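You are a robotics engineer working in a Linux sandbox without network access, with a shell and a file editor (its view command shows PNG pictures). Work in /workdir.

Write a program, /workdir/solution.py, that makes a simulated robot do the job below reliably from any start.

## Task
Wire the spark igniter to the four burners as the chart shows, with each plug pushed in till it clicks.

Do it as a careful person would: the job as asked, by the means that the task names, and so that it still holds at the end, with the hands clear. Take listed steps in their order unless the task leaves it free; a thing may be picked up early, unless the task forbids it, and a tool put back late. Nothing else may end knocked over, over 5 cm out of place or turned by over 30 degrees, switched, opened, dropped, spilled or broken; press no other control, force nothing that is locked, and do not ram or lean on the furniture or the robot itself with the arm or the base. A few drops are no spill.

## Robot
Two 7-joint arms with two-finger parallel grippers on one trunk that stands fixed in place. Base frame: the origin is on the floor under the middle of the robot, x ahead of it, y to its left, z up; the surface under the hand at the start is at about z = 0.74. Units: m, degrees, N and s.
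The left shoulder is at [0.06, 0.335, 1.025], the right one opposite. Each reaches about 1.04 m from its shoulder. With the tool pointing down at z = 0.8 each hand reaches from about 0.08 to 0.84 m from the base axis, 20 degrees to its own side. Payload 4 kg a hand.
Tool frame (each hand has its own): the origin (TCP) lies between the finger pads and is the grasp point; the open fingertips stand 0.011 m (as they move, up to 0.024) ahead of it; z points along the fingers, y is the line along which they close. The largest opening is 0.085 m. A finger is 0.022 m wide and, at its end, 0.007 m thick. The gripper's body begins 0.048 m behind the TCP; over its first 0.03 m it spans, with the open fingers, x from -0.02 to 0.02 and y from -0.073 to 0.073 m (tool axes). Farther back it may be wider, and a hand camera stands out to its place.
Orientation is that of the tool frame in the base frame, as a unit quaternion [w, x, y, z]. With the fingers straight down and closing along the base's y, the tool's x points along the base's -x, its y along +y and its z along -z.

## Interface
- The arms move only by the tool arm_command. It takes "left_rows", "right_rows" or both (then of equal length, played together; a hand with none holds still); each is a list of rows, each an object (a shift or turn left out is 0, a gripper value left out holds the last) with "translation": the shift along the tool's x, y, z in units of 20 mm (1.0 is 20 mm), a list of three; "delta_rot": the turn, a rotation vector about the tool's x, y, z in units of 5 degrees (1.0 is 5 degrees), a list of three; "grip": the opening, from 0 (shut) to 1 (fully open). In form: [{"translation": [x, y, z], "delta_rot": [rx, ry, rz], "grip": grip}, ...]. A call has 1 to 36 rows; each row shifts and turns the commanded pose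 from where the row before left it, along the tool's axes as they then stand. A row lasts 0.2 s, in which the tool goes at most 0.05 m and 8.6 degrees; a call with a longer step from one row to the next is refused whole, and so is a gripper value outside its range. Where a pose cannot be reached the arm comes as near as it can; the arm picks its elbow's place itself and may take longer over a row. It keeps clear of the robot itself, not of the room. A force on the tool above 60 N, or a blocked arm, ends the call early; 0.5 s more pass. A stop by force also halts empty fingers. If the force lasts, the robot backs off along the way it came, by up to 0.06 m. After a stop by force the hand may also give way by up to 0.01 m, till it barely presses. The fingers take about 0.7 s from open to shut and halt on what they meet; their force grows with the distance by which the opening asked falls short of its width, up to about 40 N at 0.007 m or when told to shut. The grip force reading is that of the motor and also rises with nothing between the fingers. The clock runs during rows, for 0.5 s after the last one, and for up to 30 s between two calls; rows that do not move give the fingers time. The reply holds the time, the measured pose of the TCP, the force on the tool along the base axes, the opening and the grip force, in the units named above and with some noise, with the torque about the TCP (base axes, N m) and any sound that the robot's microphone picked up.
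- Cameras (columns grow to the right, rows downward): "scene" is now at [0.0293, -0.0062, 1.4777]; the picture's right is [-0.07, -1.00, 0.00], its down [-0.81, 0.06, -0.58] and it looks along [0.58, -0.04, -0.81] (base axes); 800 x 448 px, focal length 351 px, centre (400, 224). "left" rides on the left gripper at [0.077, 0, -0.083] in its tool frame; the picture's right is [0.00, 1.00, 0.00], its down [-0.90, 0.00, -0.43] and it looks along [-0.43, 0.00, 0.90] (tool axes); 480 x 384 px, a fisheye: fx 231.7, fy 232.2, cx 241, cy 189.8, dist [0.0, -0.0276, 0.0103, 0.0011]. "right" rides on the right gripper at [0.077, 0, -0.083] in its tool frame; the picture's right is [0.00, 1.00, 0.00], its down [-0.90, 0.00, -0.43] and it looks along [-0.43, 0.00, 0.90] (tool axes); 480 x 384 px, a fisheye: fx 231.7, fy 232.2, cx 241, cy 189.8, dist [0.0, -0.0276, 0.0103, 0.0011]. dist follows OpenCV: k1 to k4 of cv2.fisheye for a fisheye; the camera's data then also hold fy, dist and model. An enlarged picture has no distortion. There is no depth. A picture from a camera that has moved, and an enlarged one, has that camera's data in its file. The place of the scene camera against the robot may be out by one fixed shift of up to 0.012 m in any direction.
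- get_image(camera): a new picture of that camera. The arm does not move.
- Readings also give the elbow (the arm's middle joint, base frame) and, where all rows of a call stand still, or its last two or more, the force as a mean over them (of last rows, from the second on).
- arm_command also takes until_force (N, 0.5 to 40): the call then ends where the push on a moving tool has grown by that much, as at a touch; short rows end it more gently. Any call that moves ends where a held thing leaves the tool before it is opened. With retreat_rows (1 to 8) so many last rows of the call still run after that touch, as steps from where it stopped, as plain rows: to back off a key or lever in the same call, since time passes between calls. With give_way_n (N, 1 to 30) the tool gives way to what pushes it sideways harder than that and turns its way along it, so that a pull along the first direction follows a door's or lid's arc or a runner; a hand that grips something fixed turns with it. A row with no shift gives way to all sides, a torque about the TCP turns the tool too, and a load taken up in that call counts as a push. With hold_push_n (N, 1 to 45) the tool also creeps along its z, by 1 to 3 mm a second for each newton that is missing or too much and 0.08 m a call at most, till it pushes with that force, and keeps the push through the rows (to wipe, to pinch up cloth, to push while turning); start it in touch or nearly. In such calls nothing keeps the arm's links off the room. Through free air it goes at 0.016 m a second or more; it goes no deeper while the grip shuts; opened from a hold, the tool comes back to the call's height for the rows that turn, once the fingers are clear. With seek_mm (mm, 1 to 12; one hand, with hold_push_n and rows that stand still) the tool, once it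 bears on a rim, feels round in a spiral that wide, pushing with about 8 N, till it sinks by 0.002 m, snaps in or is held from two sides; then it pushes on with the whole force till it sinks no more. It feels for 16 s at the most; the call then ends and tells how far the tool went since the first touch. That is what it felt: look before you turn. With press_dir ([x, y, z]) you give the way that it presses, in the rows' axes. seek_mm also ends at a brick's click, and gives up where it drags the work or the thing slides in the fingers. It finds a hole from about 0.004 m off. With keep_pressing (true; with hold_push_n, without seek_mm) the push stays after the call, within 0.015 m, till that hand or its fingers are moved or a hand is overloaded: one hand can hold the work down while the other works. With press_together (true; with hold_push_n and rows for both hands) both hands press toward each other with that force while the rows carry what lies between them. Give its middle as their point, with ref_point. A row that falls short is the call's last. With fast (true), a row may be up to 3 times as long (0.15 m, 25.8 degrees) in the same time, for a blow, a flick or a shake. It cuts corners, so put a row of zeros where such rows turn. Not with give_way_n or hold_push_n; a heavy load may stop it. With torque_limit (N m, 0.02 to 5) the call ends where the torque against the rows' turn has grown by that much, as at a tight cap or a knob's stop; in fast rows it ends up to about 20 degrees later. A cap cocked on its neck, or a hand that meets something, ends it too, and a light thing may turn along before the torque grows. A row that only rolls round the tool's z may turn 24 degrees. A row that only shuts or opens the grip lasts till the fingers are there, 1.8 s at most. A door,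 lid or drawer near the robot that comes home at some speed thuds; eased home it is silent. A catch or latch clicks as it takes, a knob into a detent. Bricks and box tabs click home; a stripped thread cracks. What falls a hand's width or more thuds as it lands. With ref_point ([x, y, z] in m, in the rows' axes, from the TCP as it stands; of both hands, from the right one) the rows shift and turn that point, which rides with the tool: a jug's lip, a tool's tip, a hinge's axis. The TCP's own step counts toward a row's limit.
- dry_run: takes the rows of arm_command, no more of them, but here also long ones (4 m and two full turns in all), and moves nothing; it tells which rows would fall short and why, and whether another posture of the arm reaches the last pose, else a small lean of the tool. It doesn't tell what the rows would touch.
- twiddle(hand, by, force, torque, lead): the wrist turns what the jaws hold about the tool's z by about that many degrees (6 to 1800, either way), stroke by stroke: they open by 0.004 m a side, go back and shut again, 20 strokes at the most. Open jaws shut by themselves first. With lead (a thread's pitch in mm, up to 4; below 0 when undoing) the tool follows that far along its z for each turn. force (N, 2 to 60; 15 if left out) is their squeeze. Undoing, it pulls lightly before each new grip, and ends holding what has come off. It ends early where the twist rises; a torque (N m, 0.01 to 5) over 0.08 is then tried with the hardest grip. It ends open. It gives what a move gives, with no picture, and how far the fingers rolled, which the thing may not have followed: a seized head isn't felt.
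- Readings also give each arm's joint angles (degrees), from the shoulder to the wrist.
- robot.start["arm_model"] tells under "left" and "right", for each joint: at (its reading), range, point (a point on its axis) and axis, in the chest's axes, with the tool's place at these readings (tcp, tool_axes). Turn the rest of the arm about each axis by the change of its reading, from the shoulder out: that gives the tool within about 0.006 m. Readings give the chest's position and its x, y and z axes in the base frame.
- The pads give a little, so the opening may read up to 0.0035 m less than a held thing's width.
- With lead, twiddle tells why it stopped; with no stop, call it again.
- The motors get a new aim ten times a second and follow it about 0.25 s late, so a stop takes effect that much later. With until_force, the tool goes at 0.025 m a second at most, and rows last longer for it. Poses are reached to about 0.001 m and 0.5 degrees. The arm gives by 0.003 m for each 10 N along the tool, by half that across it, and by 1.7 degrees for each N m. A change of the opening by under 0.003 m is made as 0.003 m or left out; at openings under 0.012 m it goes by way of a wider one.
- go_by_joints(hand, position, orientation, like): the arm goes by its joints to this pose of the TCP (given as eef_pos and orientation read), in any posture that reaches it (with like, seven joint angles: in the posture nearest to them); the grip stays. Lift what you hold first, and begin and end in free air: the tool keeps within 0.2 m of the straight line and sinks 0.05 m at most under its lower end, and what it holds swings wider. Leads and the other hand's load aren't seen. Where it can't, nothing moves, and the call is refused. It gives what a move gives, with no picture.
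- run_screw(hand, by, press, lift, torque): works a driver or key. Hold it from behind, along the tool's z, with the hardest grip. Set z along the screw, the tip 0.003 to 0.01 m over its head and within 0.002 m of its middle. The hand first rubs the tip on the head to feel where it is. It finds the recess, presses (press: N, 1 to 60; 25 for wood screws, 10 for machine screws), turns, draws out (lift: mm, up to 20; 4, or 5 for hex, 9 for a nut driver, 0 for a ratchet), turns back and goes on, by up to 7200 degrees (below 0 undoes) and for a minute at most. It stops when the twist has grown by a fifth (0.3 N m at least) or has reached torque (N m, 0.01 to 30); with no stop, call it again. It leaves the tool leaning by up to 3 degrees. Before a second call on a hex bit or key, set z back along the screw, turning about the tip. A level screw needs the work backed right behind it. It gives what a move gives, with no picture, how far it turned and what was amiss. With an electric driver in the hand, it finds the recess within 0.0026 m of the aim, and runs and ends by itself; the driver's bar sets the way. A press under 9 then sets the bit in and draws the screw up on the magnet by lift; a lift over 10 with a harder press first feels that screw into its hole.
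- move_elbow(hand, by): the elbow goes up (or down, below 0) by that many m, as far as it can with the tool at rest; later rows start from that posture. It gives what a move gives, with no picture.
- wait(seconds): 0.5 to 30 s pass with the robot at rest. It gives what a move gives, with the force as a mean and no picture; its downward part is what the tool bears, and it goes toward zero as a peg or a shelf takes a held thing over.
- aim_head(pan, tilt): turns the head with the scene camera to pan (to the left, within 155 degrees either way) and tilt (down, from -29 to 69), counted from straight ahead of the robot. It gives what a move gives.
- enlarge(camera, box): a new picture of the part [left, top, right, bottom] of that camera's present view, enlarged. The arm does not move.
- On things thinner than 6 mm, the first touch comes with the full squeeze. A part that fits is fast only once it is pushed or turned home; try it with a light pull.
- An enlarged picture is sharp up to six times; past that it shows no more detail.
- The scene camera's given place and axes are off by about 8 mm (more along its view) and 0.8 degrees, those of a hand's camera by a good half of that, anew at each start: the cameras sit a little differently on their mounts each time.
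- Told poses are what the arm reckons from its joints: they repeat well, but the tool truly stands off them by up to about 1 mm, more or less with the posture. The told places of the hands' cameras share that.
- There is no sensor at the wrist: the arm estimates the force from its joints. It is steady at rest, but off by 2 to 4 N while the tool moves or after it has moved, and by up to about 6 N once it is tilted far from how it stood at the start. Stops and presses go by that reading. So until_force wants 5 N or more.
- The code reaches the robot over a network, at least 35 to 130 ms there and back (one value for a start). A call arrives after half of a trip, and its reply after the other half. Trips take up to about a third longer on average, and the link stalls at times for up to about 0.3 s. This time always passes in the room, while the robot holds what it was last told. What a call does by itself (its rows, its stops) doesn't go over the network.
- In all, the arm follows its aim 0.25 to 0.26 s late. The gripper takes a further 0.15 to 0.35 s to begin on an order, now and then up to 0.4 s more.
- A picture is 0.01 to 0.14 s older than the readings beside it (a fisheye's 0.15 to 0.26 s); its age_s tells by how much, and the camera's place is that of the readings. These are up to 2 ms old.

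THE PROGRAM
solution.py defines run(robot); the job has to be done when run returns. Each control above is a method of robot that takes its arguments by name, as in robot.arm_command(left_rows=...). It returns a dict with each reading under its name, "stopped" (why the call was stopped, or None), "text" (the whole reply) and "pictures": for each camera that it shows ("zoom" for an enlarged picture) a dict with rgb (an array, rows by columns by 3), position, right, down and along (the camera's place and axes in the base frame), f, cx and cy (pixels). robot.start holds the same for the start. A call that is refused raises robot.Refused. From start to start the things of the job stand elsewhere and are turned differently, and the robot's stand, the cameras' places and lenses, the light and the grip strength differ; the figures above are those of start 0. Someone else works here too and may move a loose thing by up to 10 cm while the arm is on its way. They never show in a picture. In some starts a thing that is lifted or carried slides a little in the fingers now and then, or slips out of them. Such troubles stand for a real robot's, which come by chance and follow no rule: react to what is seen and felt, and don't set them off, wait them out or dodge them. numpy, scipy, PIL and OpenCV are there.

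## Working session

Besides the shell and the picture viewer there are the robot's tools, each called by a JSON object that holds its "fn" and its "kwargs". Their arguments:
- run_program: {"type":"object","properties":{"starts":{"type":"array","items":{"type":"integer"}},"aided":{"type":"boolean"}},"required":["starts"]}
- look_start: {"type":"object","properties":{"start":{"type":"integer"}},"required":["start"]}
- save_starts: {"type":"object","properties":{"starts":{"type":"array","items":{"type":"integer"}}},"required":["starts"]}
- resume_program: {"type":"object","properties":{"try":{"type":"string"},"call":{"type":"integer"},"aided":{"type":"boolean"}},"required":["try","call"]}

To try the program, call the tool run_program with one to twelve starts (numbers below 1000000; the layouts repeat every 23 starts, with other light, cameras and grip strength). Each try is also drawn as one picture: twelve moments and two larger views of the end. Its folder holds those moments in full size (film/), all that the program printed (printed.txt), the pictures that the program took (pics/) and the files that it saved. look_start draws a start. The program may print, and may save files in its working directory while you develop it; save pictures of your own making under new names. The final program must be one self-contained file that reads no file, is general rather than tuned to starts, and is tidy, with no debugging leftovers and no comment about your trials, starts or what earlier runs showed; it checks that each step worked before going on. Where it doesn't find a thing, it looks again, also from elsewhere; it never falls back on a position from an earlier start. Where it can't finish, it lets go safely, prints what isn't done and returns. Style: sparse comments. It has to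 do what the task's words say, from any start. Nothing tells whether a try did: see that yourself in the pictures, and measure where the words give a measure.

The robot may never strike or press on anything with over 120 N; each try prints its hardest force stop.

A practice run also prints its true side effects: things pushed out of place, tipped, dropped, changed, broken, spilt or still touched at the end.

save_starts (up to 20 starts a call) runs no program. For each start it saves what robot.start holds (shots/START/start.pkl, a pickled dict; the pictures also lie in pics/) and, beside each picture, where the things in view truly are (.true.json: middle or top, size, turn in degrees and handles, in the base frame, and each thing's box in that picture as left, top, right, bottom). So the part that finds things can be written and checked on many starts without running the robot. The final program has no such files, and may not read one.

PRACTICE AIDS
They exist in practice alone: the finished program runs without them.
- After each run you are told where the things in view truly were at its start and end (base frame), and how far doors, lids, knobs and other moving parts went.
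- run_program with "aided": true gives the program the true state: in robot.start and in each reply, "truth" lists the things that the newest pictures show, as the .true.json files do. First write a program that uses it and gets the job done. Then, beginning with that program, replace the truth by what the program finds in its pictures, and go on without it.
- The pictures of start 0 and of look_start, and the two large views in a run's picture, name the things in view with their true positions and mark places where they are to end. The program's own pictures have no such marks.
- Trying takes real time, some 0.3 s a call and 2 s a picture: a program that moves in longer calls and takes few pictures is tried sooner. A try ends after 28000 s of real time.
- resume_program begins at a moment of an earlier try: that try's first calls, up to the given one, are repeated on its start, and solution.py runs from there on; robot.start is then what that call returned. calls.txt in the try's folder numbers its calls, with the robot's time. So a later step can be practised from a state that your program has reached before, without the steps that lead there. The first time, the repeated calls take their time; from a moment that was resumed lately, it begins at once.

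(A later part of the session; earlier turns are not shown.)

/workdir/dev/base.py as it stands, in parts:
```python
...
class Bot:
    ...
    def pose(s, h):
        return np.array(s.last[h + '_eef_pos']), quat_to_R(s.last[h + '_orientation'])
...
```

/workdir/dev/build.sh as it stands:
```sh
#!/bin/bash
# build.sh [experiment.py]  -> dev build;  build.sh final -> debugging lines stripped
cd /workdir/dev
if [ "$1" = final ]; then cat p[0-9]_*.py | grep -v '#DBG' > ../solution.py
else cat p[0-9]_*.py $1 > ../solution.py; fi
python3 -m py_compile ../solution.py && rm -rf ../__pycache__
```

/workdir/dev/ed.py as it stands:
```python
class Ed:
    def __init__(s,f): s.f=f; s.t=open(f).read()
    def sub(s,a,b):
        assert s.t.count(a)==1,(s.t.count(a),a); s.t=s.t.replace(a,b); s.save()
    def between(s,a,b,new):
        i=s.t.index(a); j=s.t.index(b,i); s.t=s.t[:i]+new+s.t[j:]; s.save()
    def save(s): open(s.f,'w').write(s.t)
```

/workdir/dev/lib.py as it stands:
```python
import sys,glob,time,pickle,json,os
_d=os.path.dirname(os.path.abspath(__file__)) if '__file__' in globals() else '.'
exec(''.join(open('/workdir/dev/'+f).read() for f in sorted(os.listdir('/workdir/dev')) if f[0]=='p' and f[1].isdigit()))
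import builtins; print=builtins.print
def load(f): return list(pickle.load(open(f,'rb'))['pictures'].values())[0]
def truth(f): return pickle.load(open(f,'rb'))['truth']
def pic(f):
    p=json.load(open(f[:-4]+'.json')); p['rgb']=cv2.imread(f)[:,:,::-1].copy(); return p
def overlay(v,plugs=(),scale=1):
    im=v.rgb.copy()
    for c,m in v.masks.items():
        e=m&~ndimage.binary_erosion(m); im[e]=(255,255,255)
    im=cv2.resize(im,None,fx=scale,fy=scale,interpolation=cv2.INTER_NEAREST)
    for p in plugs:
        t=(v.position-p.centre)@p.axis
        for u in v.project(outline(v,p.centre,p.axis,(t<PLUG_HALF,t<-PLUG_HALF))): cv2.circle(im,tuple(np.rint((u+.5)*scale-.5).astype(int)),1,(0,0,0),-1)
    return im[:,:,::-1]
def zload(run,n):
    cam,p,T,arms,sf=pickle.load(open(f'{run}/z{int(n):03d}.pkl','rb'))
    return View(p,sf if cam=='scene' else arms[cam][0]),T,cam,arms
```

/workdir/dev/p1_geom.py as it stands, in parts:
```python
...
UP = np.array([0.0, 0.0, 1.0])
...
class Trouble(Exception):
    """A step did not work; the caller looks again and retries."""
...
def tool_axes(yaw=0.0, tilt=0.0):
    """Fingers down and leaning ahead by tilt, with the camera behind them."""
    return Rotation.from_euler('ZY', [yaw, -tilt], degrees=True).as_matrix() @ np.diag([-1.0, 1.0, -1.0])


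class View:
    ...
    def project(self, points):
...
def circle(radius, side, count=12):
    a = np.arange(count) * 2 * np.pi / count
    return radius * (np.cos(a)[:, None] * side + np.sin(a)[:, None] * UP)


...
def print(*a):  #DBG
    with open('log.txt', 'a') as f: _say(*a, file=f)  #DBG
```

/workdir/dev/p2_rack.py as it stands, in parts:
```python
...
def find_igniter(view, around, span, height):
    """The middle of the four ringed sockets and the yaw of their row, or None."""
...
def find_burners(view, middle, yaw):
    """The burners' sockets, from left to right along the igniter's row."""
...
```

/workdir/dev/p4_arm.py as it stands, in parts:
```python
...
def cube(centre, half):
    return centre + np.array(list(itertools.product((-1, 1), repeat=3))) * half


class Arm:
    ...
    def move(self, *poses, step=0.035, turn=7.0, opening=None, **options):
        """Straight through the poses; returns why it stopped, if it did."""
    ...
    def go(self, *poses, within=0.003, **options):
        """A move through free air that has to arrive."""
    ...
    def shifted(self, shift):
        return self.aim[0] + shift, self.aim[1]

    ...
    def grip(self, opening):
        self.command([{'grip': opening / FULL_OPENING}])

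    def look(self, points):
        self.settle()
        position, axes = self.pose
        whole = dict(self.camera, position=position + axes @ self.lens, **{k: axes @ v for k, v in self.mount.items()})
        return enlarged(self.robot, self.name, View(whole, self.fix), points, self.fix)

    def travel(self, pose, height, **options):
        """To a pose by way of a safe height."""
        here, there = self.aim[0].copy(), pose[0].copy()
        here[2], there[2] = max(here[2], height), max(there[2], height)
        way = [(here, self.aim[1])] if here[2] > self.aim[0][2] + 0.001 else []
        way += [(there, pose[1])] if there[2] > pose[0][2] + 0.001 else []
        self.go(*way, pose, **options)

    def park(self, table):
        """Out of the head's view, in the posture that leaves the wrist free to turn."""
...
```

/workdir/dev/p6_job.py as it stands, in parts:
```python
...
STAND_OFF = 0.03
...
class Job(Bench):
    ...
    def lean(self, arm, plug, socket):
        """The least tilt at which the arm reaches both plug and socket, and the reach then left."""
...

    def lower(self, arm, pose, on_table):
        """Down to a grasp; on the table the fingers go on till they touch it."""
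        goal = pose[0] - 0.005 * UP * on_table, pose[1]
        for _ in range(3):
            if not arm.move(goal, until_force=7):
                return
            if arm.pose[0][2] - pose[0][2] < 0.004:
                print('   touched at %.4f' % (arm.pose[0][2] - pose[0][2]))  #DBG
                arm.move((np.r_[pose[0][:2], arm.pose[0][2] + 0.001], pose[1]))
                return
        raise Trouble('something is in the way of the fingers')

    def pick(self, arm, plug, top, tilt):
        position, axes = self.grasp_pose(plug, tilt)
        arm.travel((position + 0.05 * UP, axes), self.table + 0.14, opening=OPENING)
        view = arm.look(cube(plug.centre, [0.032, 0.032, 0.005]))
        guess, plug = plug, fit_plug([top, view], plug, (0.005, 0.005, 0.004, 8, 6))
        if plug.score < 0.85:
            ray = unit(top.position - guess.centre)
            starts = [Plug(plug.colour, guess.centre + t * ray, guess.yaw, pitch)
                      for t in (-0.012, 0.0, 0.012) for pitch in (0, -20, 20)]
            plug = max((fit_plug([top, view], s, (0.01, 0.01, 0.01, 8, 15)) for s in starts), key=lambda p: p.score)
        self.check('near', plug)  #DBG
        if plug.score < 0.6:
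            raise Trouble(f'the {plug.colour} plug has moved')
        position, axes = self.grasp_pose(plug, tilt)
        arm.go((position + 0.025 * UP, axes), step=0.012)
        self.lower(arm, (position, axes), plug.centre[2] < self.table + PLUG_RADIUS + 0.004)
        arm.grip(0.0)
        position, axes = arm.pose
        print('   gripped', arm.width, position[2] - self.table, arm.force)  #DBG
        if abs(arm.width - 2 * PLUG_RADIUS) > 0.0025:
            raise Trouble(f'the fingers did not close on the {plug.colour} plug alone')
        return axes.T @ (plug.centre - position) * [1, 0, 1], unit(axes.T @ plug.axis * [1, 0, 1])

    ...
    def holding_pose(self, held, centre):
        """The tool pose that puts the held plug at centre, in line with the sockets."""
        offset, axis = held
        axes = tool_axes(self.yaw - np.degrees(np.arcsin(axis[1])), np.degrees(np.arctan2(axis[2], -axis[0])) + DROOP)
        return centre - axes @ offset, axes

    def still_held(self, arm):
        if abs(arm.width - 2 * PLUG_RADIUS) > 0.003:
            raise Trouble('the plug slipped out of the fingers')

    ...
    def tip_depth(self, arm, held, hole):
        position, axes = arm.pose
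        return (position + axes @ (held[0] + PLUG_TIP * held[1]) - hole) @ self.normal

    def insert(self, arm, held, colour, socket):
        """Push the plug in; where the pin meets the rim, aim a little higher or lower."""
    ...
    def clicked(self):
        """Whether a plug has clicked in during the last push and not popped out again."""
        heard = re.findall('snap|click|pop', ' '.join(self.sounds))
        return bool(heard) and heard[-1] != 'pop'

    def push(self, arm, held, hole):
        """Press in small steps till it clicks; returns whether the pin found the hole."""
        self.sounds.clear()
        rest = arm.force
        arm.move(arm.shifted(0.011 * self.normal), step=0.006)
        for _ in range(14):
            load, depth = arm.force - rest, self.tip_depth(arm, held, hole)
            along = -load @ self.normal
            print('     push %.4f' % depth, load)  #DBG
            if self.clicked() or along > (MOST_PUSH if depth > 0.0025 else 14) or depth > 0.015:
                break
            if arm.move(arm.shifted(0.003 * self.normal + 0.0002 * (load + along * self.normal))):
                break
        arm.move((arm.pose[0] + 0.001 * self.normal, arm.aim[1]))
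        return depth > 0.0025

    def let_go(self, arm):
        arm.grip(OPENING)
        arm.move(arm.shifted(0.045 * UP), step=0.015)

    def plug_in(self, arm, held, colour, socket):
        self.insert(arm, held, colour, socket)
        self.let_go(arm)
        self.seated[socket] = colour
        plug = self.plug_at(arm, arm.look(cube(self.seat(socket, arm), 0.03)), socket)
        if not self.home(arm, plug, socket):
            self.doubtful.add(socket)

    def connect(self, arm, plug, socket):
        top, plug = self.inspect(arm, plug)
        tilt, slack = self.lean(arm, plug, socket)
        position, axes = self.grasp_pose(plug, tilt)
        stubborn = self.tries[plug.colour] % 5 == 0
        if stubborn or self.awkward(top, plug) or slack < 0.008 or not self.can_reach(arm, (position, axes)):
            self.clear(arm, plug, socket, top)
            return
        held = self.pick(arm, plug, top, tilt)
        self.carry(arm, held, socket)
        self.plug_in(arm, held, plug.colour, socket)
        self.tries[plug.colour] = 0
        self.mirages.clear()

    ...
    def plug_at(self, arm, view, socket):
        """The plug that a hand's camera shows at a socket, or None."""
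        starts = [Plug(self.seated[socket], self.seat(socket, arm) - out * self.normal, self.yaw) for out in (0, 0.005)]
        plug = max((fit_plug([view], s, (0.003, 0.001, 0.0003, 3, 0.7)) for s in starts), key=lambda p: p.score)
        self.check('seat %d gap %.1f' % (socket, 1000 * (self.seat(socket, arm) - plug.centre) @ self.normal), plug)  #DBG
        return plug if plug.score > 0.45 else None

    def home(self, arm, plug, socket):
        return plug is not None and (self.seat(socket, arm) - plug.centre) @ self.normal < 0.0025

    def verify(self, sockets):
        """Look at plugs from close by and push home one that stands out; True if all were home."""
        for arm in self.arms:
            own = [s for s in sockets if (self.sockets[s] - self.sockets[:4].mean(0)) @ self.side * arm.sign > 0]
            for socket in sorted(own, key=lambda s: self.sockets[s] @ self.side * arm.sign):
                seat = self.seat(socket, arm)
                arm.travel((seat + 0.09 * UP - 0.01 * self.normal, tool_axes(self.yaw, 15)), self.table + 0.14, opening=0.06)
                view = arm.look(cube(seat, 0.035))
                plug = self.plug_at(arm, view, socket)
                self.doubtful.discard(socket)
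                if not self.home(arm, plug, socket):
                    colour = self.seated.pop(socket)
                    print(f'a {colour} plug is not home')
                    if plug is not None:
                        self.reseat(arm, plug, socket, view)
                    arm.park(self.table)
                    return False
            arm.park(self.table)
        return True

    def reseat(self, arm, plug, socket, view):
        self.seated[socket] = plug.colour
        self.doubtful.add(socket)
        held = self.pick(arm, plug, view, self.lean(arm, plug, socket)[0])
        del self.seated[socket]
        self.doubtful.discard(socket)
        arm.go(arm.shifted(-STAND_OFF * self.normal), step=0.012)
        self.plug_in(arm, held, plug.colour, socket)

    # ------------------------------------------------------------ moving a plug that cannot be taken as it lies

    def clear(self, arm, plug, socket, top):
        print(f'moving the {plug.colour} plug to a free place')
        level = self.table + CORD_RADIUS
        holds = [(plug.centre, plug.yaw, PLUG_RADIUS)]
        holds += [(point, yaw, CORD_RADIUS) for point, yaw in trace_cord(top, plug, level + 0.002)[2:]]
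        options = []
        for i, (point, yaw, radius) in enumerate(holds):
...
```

```bash
cd /workdir/dev; python3 - <<'E'
from ed import Ed
e=Ed('p6_job.py')
e.between('    def lower(self','    def pick(','''    def lower(self, arm, pose, on_table):
        """Down to a grasp; on the table the fingers feel for it and stay just clear of it."""
        position, axes = pose
        for _ in range(3):
            arm.move((position - (0.0045 if on_table else 0.001) * UP, axes), until_force=7)
            if arm.pose[0][2] - position[2] < 0.004:
                print('   touched at %.4f' % (arm.pose[0][2] - position[2]))  #DBG
                arm.move((np.r_[position[:2], arm.pose[0][2] + 0.001], axes))
                return
        raise Trouble('something is in the way of the fingers')

''')
e.sub('''        arm.move((arm.pose[0] + 0.001 * self.normal, arm.aim[1]))
''','''        if self.clicked() and along < 25:
            arm.move(arm.shifted(0.0004 * (25 - along) * self.normal))
            print('     home %.4f' % self.tip_depth(arm, held, hole), arm.force - rest)  #DBG
        arm.move((arm.pose[0] + 0.001 * self.normal, arm.aim[1]))
''')
e.between('    def plug_in(','    def connect(','''    def plug_in(self, arm, held, colour, socket):
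        self.seated[socket] = colour
        self.doubtful.add(socket)
        self.insert(arm, held, colour, socket)
        self.let_go(arm)
        if self.home(arm, self.plug_at(arm, arm.look(cube(self.seat(socket, arm), 0.03)), socket), socket):
            self.doubtful.remove(socket)

''')
e.between('    def verify(','    # ------------------------------------------------------------ moving a plug','''    def verify(self, sockets):
        """Look at plugs from close by and push home one that stands out; True if all were home."""
        for arm in self.arms:
            outward = arm.sign * (self.sockets - self.sockets[:4].mean(0)) @ self.side
            for socket in sorted((s for s in sockets if outward[s] > 0), key=lambda s: outward[s]):
                seat = self.seat(socket, arm)
                arm.travel((seat + 0.09 * UP - 0.01 * self.normal, tool_axes(self.yaw, 15)), self.table + 0.14, opening=0.06)
                view = arm.look(cube(seat, 0.035))
                plug = self.plug_at(arm, view, socket)
                if self.home(arm, plug, socket):
                    self.doubtful.discard(socket)
                    continue
                print(f'a {self.seated[socket]} plug is not home')
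                if plug is None:
                    self.doubtful.discard(socket)
                    del self.seated[socket]
                else:
                    self.doubtful.add(socket)
                    held = self.pick(arm, plug, view, self.lean(arm, plug, socket)[0])
                    arm.go(arm.shifted(-(STAND_OFF + 0.005) * self.normal), step=0.012)
                    self.plug_in(arm, held, plug.colour, socket)
                arm.park(self.table)
                return False
            arm.park(self.table)
        return True

''')
E
cat > e8.py <<'E'


_n = {'carry': 0, 'push': 0, 'over': 0, 'meas': 0, 'choose': 0}
_carry, _push, _over, _measure, _choose = Job.carry, Job.push, Job.overview, Job.measure, Job.choose
def carry(self, arm, held, socket):
    _n['carry'] += 1
    if _n['carry'] in (2, 9):
        print('FAULT drop')
        arm.go(arm.shifted(0.06 * UP), until_force=12)
        c = self.seat(socket) - 0.07 * self.normal + 0.03 * UP
        arm.go(self.holding_pose(held, 0.3 * arm.aim[0] + 0.7 * c + 0.01 * UP), until_force=12)
        arm.grip(0.03); arm.grip(0.0); self.still_held(arm)
    return _carry(self, arm, held, socket)
def push(self, arm, held, hole):
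    _n['push'] += 1
    if _n['push'] == 3:
        print('FAULT no click')
        arm.move(arm.shifted(0.0165 * self.normal), step=0.006); arm.move(arm.pose); self.sounds.append('snap'); return True
    return _push(self, arm, held, hole)
def over(self):
    _n['over'] += 1
    r = _over(self)
    if _n['over'] in (4, 6):
        print('FAULT blind'); _n['choose'] = 1 if _n['over'] == 4 else 3
        return None
    return r
def choose(self, view, points):
    if _n['choose']:
        _n['choose'] -= 1; return None
    return _choose(self, view, points)
def measure(self, arm, held, colour, socket):
    _n['meas'] += 1
    if _n['meas'] in (2, 10):
        print('FAULT slide')
        held = held[0] + np.array([0.003, 0, -0.002]), Rotation.from_euler('y', 9 if _n['meas'] == 2 else -9, degrees=True).apply(held[1])
    held, hole = _measure(self, arm, held, colour, socket)
    if 6 <= _n['meas'] <= 8:
        print('FAULT low'); hole = hole + 0.004 * UP
    return held, hole
Job.carry, Job.push, Job.overview, Job.measure, Job.choose = carry, push, over, measure, choose
E
./build.sh e8.py
```

```text
(no output)
```

{"fn": "run_program", "kwargs": {"starts": [2,18,7], "aided": true}}

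```text
start 2: the program ran to its end; ended at 72 s after 51 calls; force stops 0; side effects: none; picture: runs/015_start2/film.png
truly, at the start (base frame, m): red ignition lead middle [0.457, 0.015, 0.744]; red plug middle [0.554, -0.089, 0.748], turned -107.0 degrees; red plug middle [0.601, 0.041, 0.748], turned -107.0 degrees; yellow ignition lead middle [0.394, -0.091, 0.743]; yellow plug middle [0.506, 0.004, 0.748], turned -75.0 degrees; yellow plug middle [0.531, -0.133, 0.748], turned -80.0 degrees; blue ignition lead middle [0.348, 0.112, 0.743]; blue plug middle [0.493, 0.113, 0.748], turned -60.0 degrees; blue plug middle [0.425, 0.235, 0.748], turned -61.0 degrees; green ignition lead middle [0.452, -0.21, 0.743]; green plug middle [0.608, -0.194, 0.748], turned -123.0 degrees; green plug middle [0.531, -0.311, 0.748], turned -123.0 degrees
truly, at the end (base frame, m): red ignition lead middle [0.457, 0.015, 0.744]; red plug middle [0.554, -0.089, 0.748], turned -107.0 degrees; red plug middle [0.601, 0.041, 0.748], turned -107.0 degrees; yellow ignition lead middle [0.394, -0.091, 0.743]; yellow plug middle [0.506, 0.004, 0.748], turned -75.0 degrees; yellow plug middle [0.531, -0.133, 0.748], turned -80.0 degrees; blue ignition lead middle [0.348, 0.112, 0.743]; blue plug middle [0.493, 0.113, 0.748], turned -60.0 degrees; blue plug middle [0.425, 0.235, 0.748], turned -61.0 degrees; green ignition lead middle [0.452, -0.21, 0.743]; green plug middle [0.608, -0.194, 0.748], turned -123.0 degrees; green plug middle [0.531, -0.311, 0.748], turned -123.0 degrees
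solution.py:596: RuntimeWarning: Mean of empty slice
  self.sockets = np.array([np.nanmean([arm.sockets[i] for arm in self.arms], axis=0) for i in range(8)])
seated 0 troubles 0 moves 0

start 18: the program ran to its end; ended at 631 s after 458 calls; force stops 0; side effects: none; picture: runs/015_start18/film.png
truly, at the start (base frame, m): red ignition lead middle [0.423, 0.005, 0.744]; red plug middle [0.54, -0.084, 0.748], turned -99.0 degrees; red plug middle [0.558, 0.057, 0.748], turned -101.0 degrees; yellow ignition lead middle [0.426, -0.017, 0.743]; yellow plug middle [0.573, -0.019, 0.748], turned -119.0 degrees; yellow plug middle [0.502, -0.14, 0.748], turned -119.0 degrees; blue ignition lead middle [0.483, 0.216, 0.743]; blue plug middle [0.622, 0.175, 0.748], turned -78.0 degrees; blue plug middle [0.592, 0.311, 0.748], turned -78.0 degrees; green ignition lead middle [0.395, -0.225, 0.743]; green plug middle [0.54, -0.22, 0.748], turned -117.0 degrees; green plug middle [0.477, -0.345, 0.748], turned -117.0 degrees
truly, at the end (base frame, m): red ignition lead middle [0.51, 0.033, 0.76]; red plug middle [0.635, -0.031, 0.784], turned -90.0 degrees; red plug middle [0.635, 0.085, 0.785], turned -90.0 degrees; yellow ignition lead middle [0.515, -0.177, 0.759]; yellow plug middle [0.635, -0.077, 0.785], turned -90.0 degrees; yellow plug middle [0.634, -0.285, 0.784], turned -91.0 degrees; blue ignition lead middle [0.535, 0.041, 0.766]; blue plug middle [0.635, -0.123, 0.785], turned -91.0 degrees; blue plug middle [0.635, 0.204, 0.785], turned -89.0 degrees; green ignition lead middle [0.518, -0.288, 0.759]; green plug middle [0.635, -0.169, 0.785], turned -90.0 degrees; green plug middle [0.634, -0.405, 0.784], turned -90.0 degrees
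seated 8 troubles 2 moves 4

start 7: the program ran to its end; ended at 627 s after 482 calls; force stops 0; side effects: none; picture: runs/015_start7/film.png
truly, at the start (base frame, m): red ignition lead middle [0.416, 0.081, 0.743]; red plug middle [0.516, -0.025, 0.748], turned -108.0 degrees; red plug middle [0.559, 0.109, 0.748], turned -108.0 degrees; yellow ignition lead middle [0.409, -0.211, 0.743]; yellow plug middle [0.469, -0.078, 0.748], turned -54.0 degrees; yellow plug middle [0.553, -0.191, 0.748], turned -53.0 degrees; blue ignition lead middle [0.302, 0.048, 0.744]; blue plug middle [0.446, 0.068, 0.748], turned -53.0 degrees; blue plug middle [0.362, 0.18, 0.748], turned -54.0 degrees; green ignition lead middle [0.336, -0.204, 0.744]; green plug middle [0.476, -0.178, 0.748], turned -108.0 degrees; green plug middle [0.44, -0.301, 0.748], turned -101.0 degrees; wiring chart middle [0.861, -0.104, 0.873], turned -93.0 degrees
truly, at the end (base frame, m): red ignition lead middle [0.459, 0.077, 0.761]; red plug middle [0.585, 0.019, 0.785], turned -90.0 degrees; red plug middle [0.585, 0.135, 0.785], turned -90.0 degrees; yellow ignition lead middle [0.465, -0.132, 0.758]; yellow plug middle [0.585, -0.027, 0.784], turned -89.0 degrees; yellow plug middle [0.585, -0.235, 0.784], turned -90.0 degrees; blue ignition lead middle [0.487, 0.09, 0.76]; blue plug middle [0.585, -0.073, 0.785], turned -91.0 degrees; blue plug middle [0.585, 0.255, 0.784], turned -90.0 degrees; green ignition lead middle [0.467, -0.237, 0.761]; green plug middle [0.585, -0.119, 0.785], turned -90.0 degrees; green plug middle [0.584, -0.355, 0.784], turned -91.0 degrees
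seated 8 troubles 3 moves 0
```

```bash
cd /workdir/runs; cat 015_start2/log.txt | cut -c1-160; for s in 7; do echo == $s; grep -v '  top\|  near\|gripped\|touched\|the force on the tool changed\|seat . gap -\|seat . gap 0\|     home\|hole True' 015_start$s/log.txt | awk '/push/{gsub(/[][]/," "); printf "%.1f/%.0f ", $2*1000, -$3; next} {print}' | cut -c1-190 | head -90; done; echo == 18; grep 'FAULT\|again\|moving\|step\|slid\|not home\|shift' 015_start18/log.txt | cut -c1-170
```

```text
   adjust 26 [ 5.0917  4.6058 11.0283] [-0.04   -0.0793 -0.0423] rms 0.1307365404921004 0.29012889846201156
   counts [6 5 5 3 3 4 0 0]
   adjust 23 [ 1.961   3.9072 -3.7735] [-0.2017 -0.2878 -0.1266] rms 0.11650520885872406 0.25791340679679536
   adjust 28 [ 2.0646  3.8721 -3.9191] [-0.154 -0.262 -0.134] rms 0.1204641403995994 0.25447156631507933
   counts [4 4 6 8 0 0 6 0]
a socket was not seen from close by
not done: leads not plugged in at both ends: red, yellow, green, blue
seated {}
== 7
   counts [5 5 4 3 2 2 0 0]
   adjust 25 [-5.9673  4.3386  2.1521] [ 0.0433 -0.011  -0.2251] rms 0.1654226551230868 0.49958549079315273
   counts [3 4 5 6 0 0 4 3]
sockets 0.1040832683163444 0.7412183141642533 
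 [[ 0.5988  0.019   0.7838  0.6013  0.0176  0.7889]
 [ 0.5989 -0.0269  0.7838  0.6012 -0.0284  0.7888]
 [ 0.5994 -0.073   0.7832  0.6012 -0.0744  0.7885]
 [ 0.5993 -0.1191  0.7833  0.6009 -0.1205  0.7886]
 [ 0.5993  0.2546  0.7839  0.5993  0.2546  0.7839]
 [ 0.5988  0.1348  0.7841  0.5988  0.1348  0.7841]
 [ 0.6005 -0.2367  0.7886  0.6005 -0.2367  0.7886]
 [ 0.5998 -0.3567  0.7887  0.5998 -0.3567  0.7887]] {'red': (0, 5), 'yellow': (1, 6), 'blue': (2, 4), 'green': (3, 7)}
step 65.2 right yellow [ 0.5549 -0.1931  0.7492] 36 -> 6
   held [ 0.5452 -0.2376  0.7889] yaw 0.1 pitch 3.2 score 1.00 from guess [-0.7 -0.4  0.1] 1.6 ERR [ 0.2 -0.6  4.9] yaw -1 tilt 94 pic 61
2.4/5 4.1/9 4.8/13 5.6/17    heard snap 94.5
9.8/15 step 103.8 right green [ 0.4429 -0.3051  0.7492] -12 -> 7
FAULT drop
   heard thud 125.2
trying again: the plug slipped out of the fingers
step 131.6 right green [ 0.4999 -0.3411  0.7492] -6 -> 7
FAULT slide
   held [ 0.5414 -0.3573  0.7917] yaw 0.1 pitch -2.2 score 1.00 from guess [-0.2 -0.6  1.6] 5.6 ERR [-1.6 -1.3  5.7] yaw 0 tilt 92 pic 111
   slid [ 0.5419 -0.3573  0.7913] yaw 0.2 pitch -1.1 score 1.00 from guess [ 0.3 -0.6  1.2] 6.7 ERR [-1.1 -1.3  5.3] yaw 0 tilt 92 pic 111
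1.1/10 2.4/14 2.7/18 3.1/20 3.9/25    heard snap 162.6
8.1/22 FAULT blind
step 171.6 right red [ 0.5139 -0.0231  0.7492] -18 -> 0
   held [0.5464 0.0172 0.788 ] yaw 0.1 pitch 3.0 score 1.00 from guess [-0.4 -0.4  0.4] 1.8 ERR [ 2.4 -0.8  3. ] yaw 0 tilt 91 pic 149
FAULT no click
   seat 0 gap 5.2 [0.5811 0.0179 0.789 ] yaw 0.2 pitch 0.3 score 1.00 ERR [ 2.1 -1.1  4. ] yaw 0 tilt 89 pic 158
   short left [0.5738 0.019  0.8738] [0.5753 0.0216 0.8705] 0.0045
   seat 0 gap 4.6 [0.5792 0.0187 0.784 ] yaw 0.4 pitch 0.4 score 1.00 ERR [ 0.2 -0.3 -1. ] yaw 0 tilt 89 pic 164
a red plug is not home
   held [0.5437 0.0202 0.7835] yaw -0.0 pitch 0.4 score 1.00 from guess [-0.   0.5 -0.2] -0.4 ERR [-0.3  0.2 -0.5] yaw -0 tilt 89 pic 174
3.0/6 4.0/9 5.1/12 5.9/15 6.6/18    heard snap 240.3
10.9/15 step 250.2 right yellow [ 0.4699 -0.0785  0.7492] 36 -> 1
   held [ 0.5449 -0.0287  0.7867] yaw 0.3 pitch 2.0 score 1.00 from guess [-0.7 -0.5 -0.2] 0.8 ERR [ 0.9 -0.7  4.7] yaw -1 tilt 92 pic 206
1.9/6 2.6/9 4.1/12 4.6/15 7.4/12    heard snap 283.8
9.4/17 FAULT blind
step 309.4 right blue [0.4434 0.0649 0.7492] 36 -> 2
   held [ 0.5453 -0.0745  0.7863] yaw 0.3 pitch 2.3 score 1.00 from guess [-0.3 -1.  -0. ] 0.8 ERR [ 1.3 -1.5  4.3] yaw -1 tilt 92 pic 251
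FAULT low
2.6/4 3.0/8 4.4/11 5.0/15 5.6/18    heard snap 346.0
9.7/16 step 355.8 right green [ 0.4819 -0.1838  0.7492] 12 -> 3
   held [ 0.546  -0.1216  0.7892] yaw -0.0 pitch 2.9 score 1.00 from guess [-0.3 -0.6  0.3] 1.2 ERR [ 2.  -0.6  4.2] yaw -0 tilt 92 pic 283
FAULT low
1.4/8 1.5/14 1.6/19    held [ 0.5491 -0.1217  0.7931] yaw 0.0 pitch 1.5 score 1.00 from guess [-0.1 -0.1 -0. ] 0.0 ERR [ 2.1 -1.7  4.1] yaw 0 tilt 91 pic 293
FAULT low
1.2/8 1.2/12 1.2/18    held [ 0.549  -0.1204  0.7958] yaw 0.1 pitch 1.6 score 1.00 from guess [-0.3 -0.1 -0.2] 0.1 ERR [ 2.  -1.4  3.8] yaw 0 tilt 91 pic 303
1.4/7 1.5/11 1.5/16 FAULT slide
   held [ 0.5489 -0.1214  0.7866] yaw 0.1 pitch 3.1 score 1.00 from guess [ 3.3  0.3 -0.7] -7.5 ERR [ 1.9 -1.4  3.6] yaw 0 tilt 91 pic 313
   slid [ 0.549  -0.1214  0.7866] yaw 0.0 pitch 1.7 score 1.00 from guess [ 3.5  0.3 -0.7] -8.8 ERR [ 2.  -1.4  3.6] yaw 0 tilt 91 pic 313
1.1/7 1.1/12 1.1/18    held [ 0.549  -0.121   0.7952] yaw 0.1 pitch 1.4 score 1.00 from guess [-0.1 -0.2 -0.2] -0.1 ERR [ 2.  -1.   4.2] yaw 0 tilt 91 pic 323
0.9/7 0.9/13 1.0/17    held [ 0.549  -0.1205  0.7815] yaw -0.0 pitch 1.6 score 1.00 from guess [-0.1  0.1 -0.1] -0.1 ERR [ 2.  -1.5  3.5] yaw -0 tilt 91 pic 333
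trying again: the green plug did not click
   seat 3 gap 30.8 [ 0.5551 -0.1193  0.7884] yaw -7.5 pitch 0.1 score 0.13 ERR [24.1  1.7 40.4] yaw -26 tilt 90 pic 341
a green plug is not home
step 441.3 right green [ 0.5349 -0.1211  0.7492] 18 -> 3
   held [ 0.5452 -0.1207  0.7889] yaw -0.1 pitch 2.7 score 1.00 from guess [-0.4 -0.3  0.1] 1.1 ERR [ 1.2 -0.7  3.9] yaw -0 tilt 92 pic 358
2.9/6 3.6/10 4.9/13 5.8/16 6.2/19    heard snap 469.4
10.6/16 step 478.7 left blue [0.3659 0.1769 0.7492] 66 -> 4
FAULT drop
   heard thud 504.1
trying again: the plug slipped out of the fingers
step 510.7 left red [0.5569 0.1089 0.7492] -18 -> 5
   held [0.544  0.1347 0.7843] yaw 0.3 pitch 2.3 score 1.00 from guess [-0.   0.7  0.2] 0.8 ERR [ 0.   0.7 -0.7] yaw 0 tilt 92 pic 409
3.7/2 4.6/6 4.9/8 6.0/12    heard snap 541.1
9.8/12 step 550.9 left blue [0.4909 0.2079 0.7492] 48 -> 4
   held [0.5446 0.2547 0.784 ] yaw 0.1 pitch 2.7 score 1.00 from guess [-0.4  0.6  0.1] 1.1 ERR [-1.4 -0.3  0. ] yaw 0 tilt 93 pic 440
2.2/7 3.0/11 4.1/13 5.0/18 5.3/22    heard snap 583.7
9.7/18 all four leads are in
seated {6: 'yellow', 7: 'green', 0: 'red', 1: 'yellow', 2: 'blue', 3: 'green', 5: 'red', 4: 'blue'}
== 18
step 61.7 left red [0.5594 0.0573 0.7493] -12 -> 5
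step 99.8 right green [ 0.4807 -0.348   0.7493] -28 -> 7
FAULT drop
trying again: the plug slipped out of the fingers
step 127.3 right green [ 0.5518 -0.3862  0.7493] -8 -> 7
FAULT slide
   slid [ 0.5916 -0.4039  0.79  ] yaw -0.2 pitch -0.6 score 1.00 from guess [1.5 1.4 0.9] 7.1 ERR [-1.4  1.1  4. ] yaw -0 tilt 92 pic 110
FAULT blind
step 167.6 right yellow [ 0.5004 -0.1414  0.7493] -30 -> 6
FAULT no click
a yellow plug is not home
step 243.9 right green [ 0.5444 -0.2234  0.7493] 9 -> 3
FAULT blind
step 293.5 left blue [0.6231 0.1766 0.7493] 12 -> 2
FAULT low
step 344.4 left blue [0.5814 0.2696 0.7493] 66 -> 4
   slid [0.5933 0.2079 0.7837] yaw 0.1 pitch 6.2 score 1.00 from guess [-2.   0.7 -0.7] 4.8 ERR [-0.7  0.9  0.7] yaw 1 tilt 96 pic 277
FAULT low
step 385.1 right yellow [ 0.5774 -0.02    0.7493] 24 -> 1
FAULT low
step 427.9 right red [ 0.5504 -0.1034  0.7493] -18 -> 0
moving the red plug to a free place
   shift [ 0.4779 -0.0752  0.766 ] -29.992596298102402 -> [0.4953 0.0232 0.766 ] -29.992596298102402 0.0022
step 453.7 right red [ 0.5244 -0.0994  0.7493] -48 -> 0
moving the red plug to a free place
   shift [ 0.4926 -0.0654  0.766 ] -44.867891052718164 -> [ 0.4869 -0.1483  0.766 ] 1.9086162841875272 0.0022
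step 478.5 right red [ 0.5264 -0.1684  0.7493] -36 -> 0
FAULT drop
trying again: the plug slipped out of the fingers
step 509.6 right red [ 0.5894 -0.0774  0.7493] -6 -> 0
moving the red plug to a free place
   shift [ 0.4878 -0.0652  0.766 ] -11.382439305057716 -> [0.5    0.0038 0.766 ] -11.382439305057716 0.0022
step 534.5 right red [ 0.5744 -0.0254  0.7493] -12 -> 0
moving the red plug to a free place
   shift [ 0.5732 -0.0255  0.766 ] -14.661450211559101 -> [0.5784 0.0041 0.766 ] -14.661450211559101 0.008
step 557.1 right red [0.5794 0.0046 0.7493] -6 -> 0
```

```bash
cd /workdir/dev; python3 - <<'E'
from lib import *
run='../runs/015_start2'; ims=[]
for f in sorted(glob.glob(run+'/z*.pkl')):
    n=int(f[-7:-4]); v,T,cam,_=zload(run,n); print(n,cam,end='; ')
v,T,cam,_=zload(run,6)
m,yaw=find_igniter(v,(0.65,0),(0.2,0.3),0.785); b=find_burners(v,m,yaw); print(m,yaw,np.array(b))
print([(t['name'],t['centre']) for t in T if 'lead' not in t['name'] and 'plug' not in t['name']])
im=v.rgb[:,:,::-1].copy()
for p in b: cv2.circle(im,tuple(np.rint(v.project(p)).astype(int)),6,(0,0,255),1)
im=cv2.resize(im,None,fx=1.8,fy=1.8,interpolation=cv2.INTER_CUBIC)[200:620]
row=[cv2.resize(zload(run,n)[0].rgb[::-1,::-1,::-1],(480,480)) for n in (32,41,44)]
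cv2.imwrite('../v/a.png',np.vstack([im[:,:1440],np.hstack(row)]))
E
```

```text
5 scene; 6 scene; 7 scene; 10 left; 13 left; 16 left; 19 left; 22 left; 25 left; 29 right; 32 right; 35 right; 38 right; 41 right; 44 right; 47 right; 50 right; [ 0.681 -0.004  0.785] 0.0 [[ 0.6791  0.3121  0.785 ]
 [ 0.6796  0.1841  0.785 ]
 [ 0.6843 -0.199   0.785 ]
 [ 0.6857 -0.3279  0.785 ]]
[]
```

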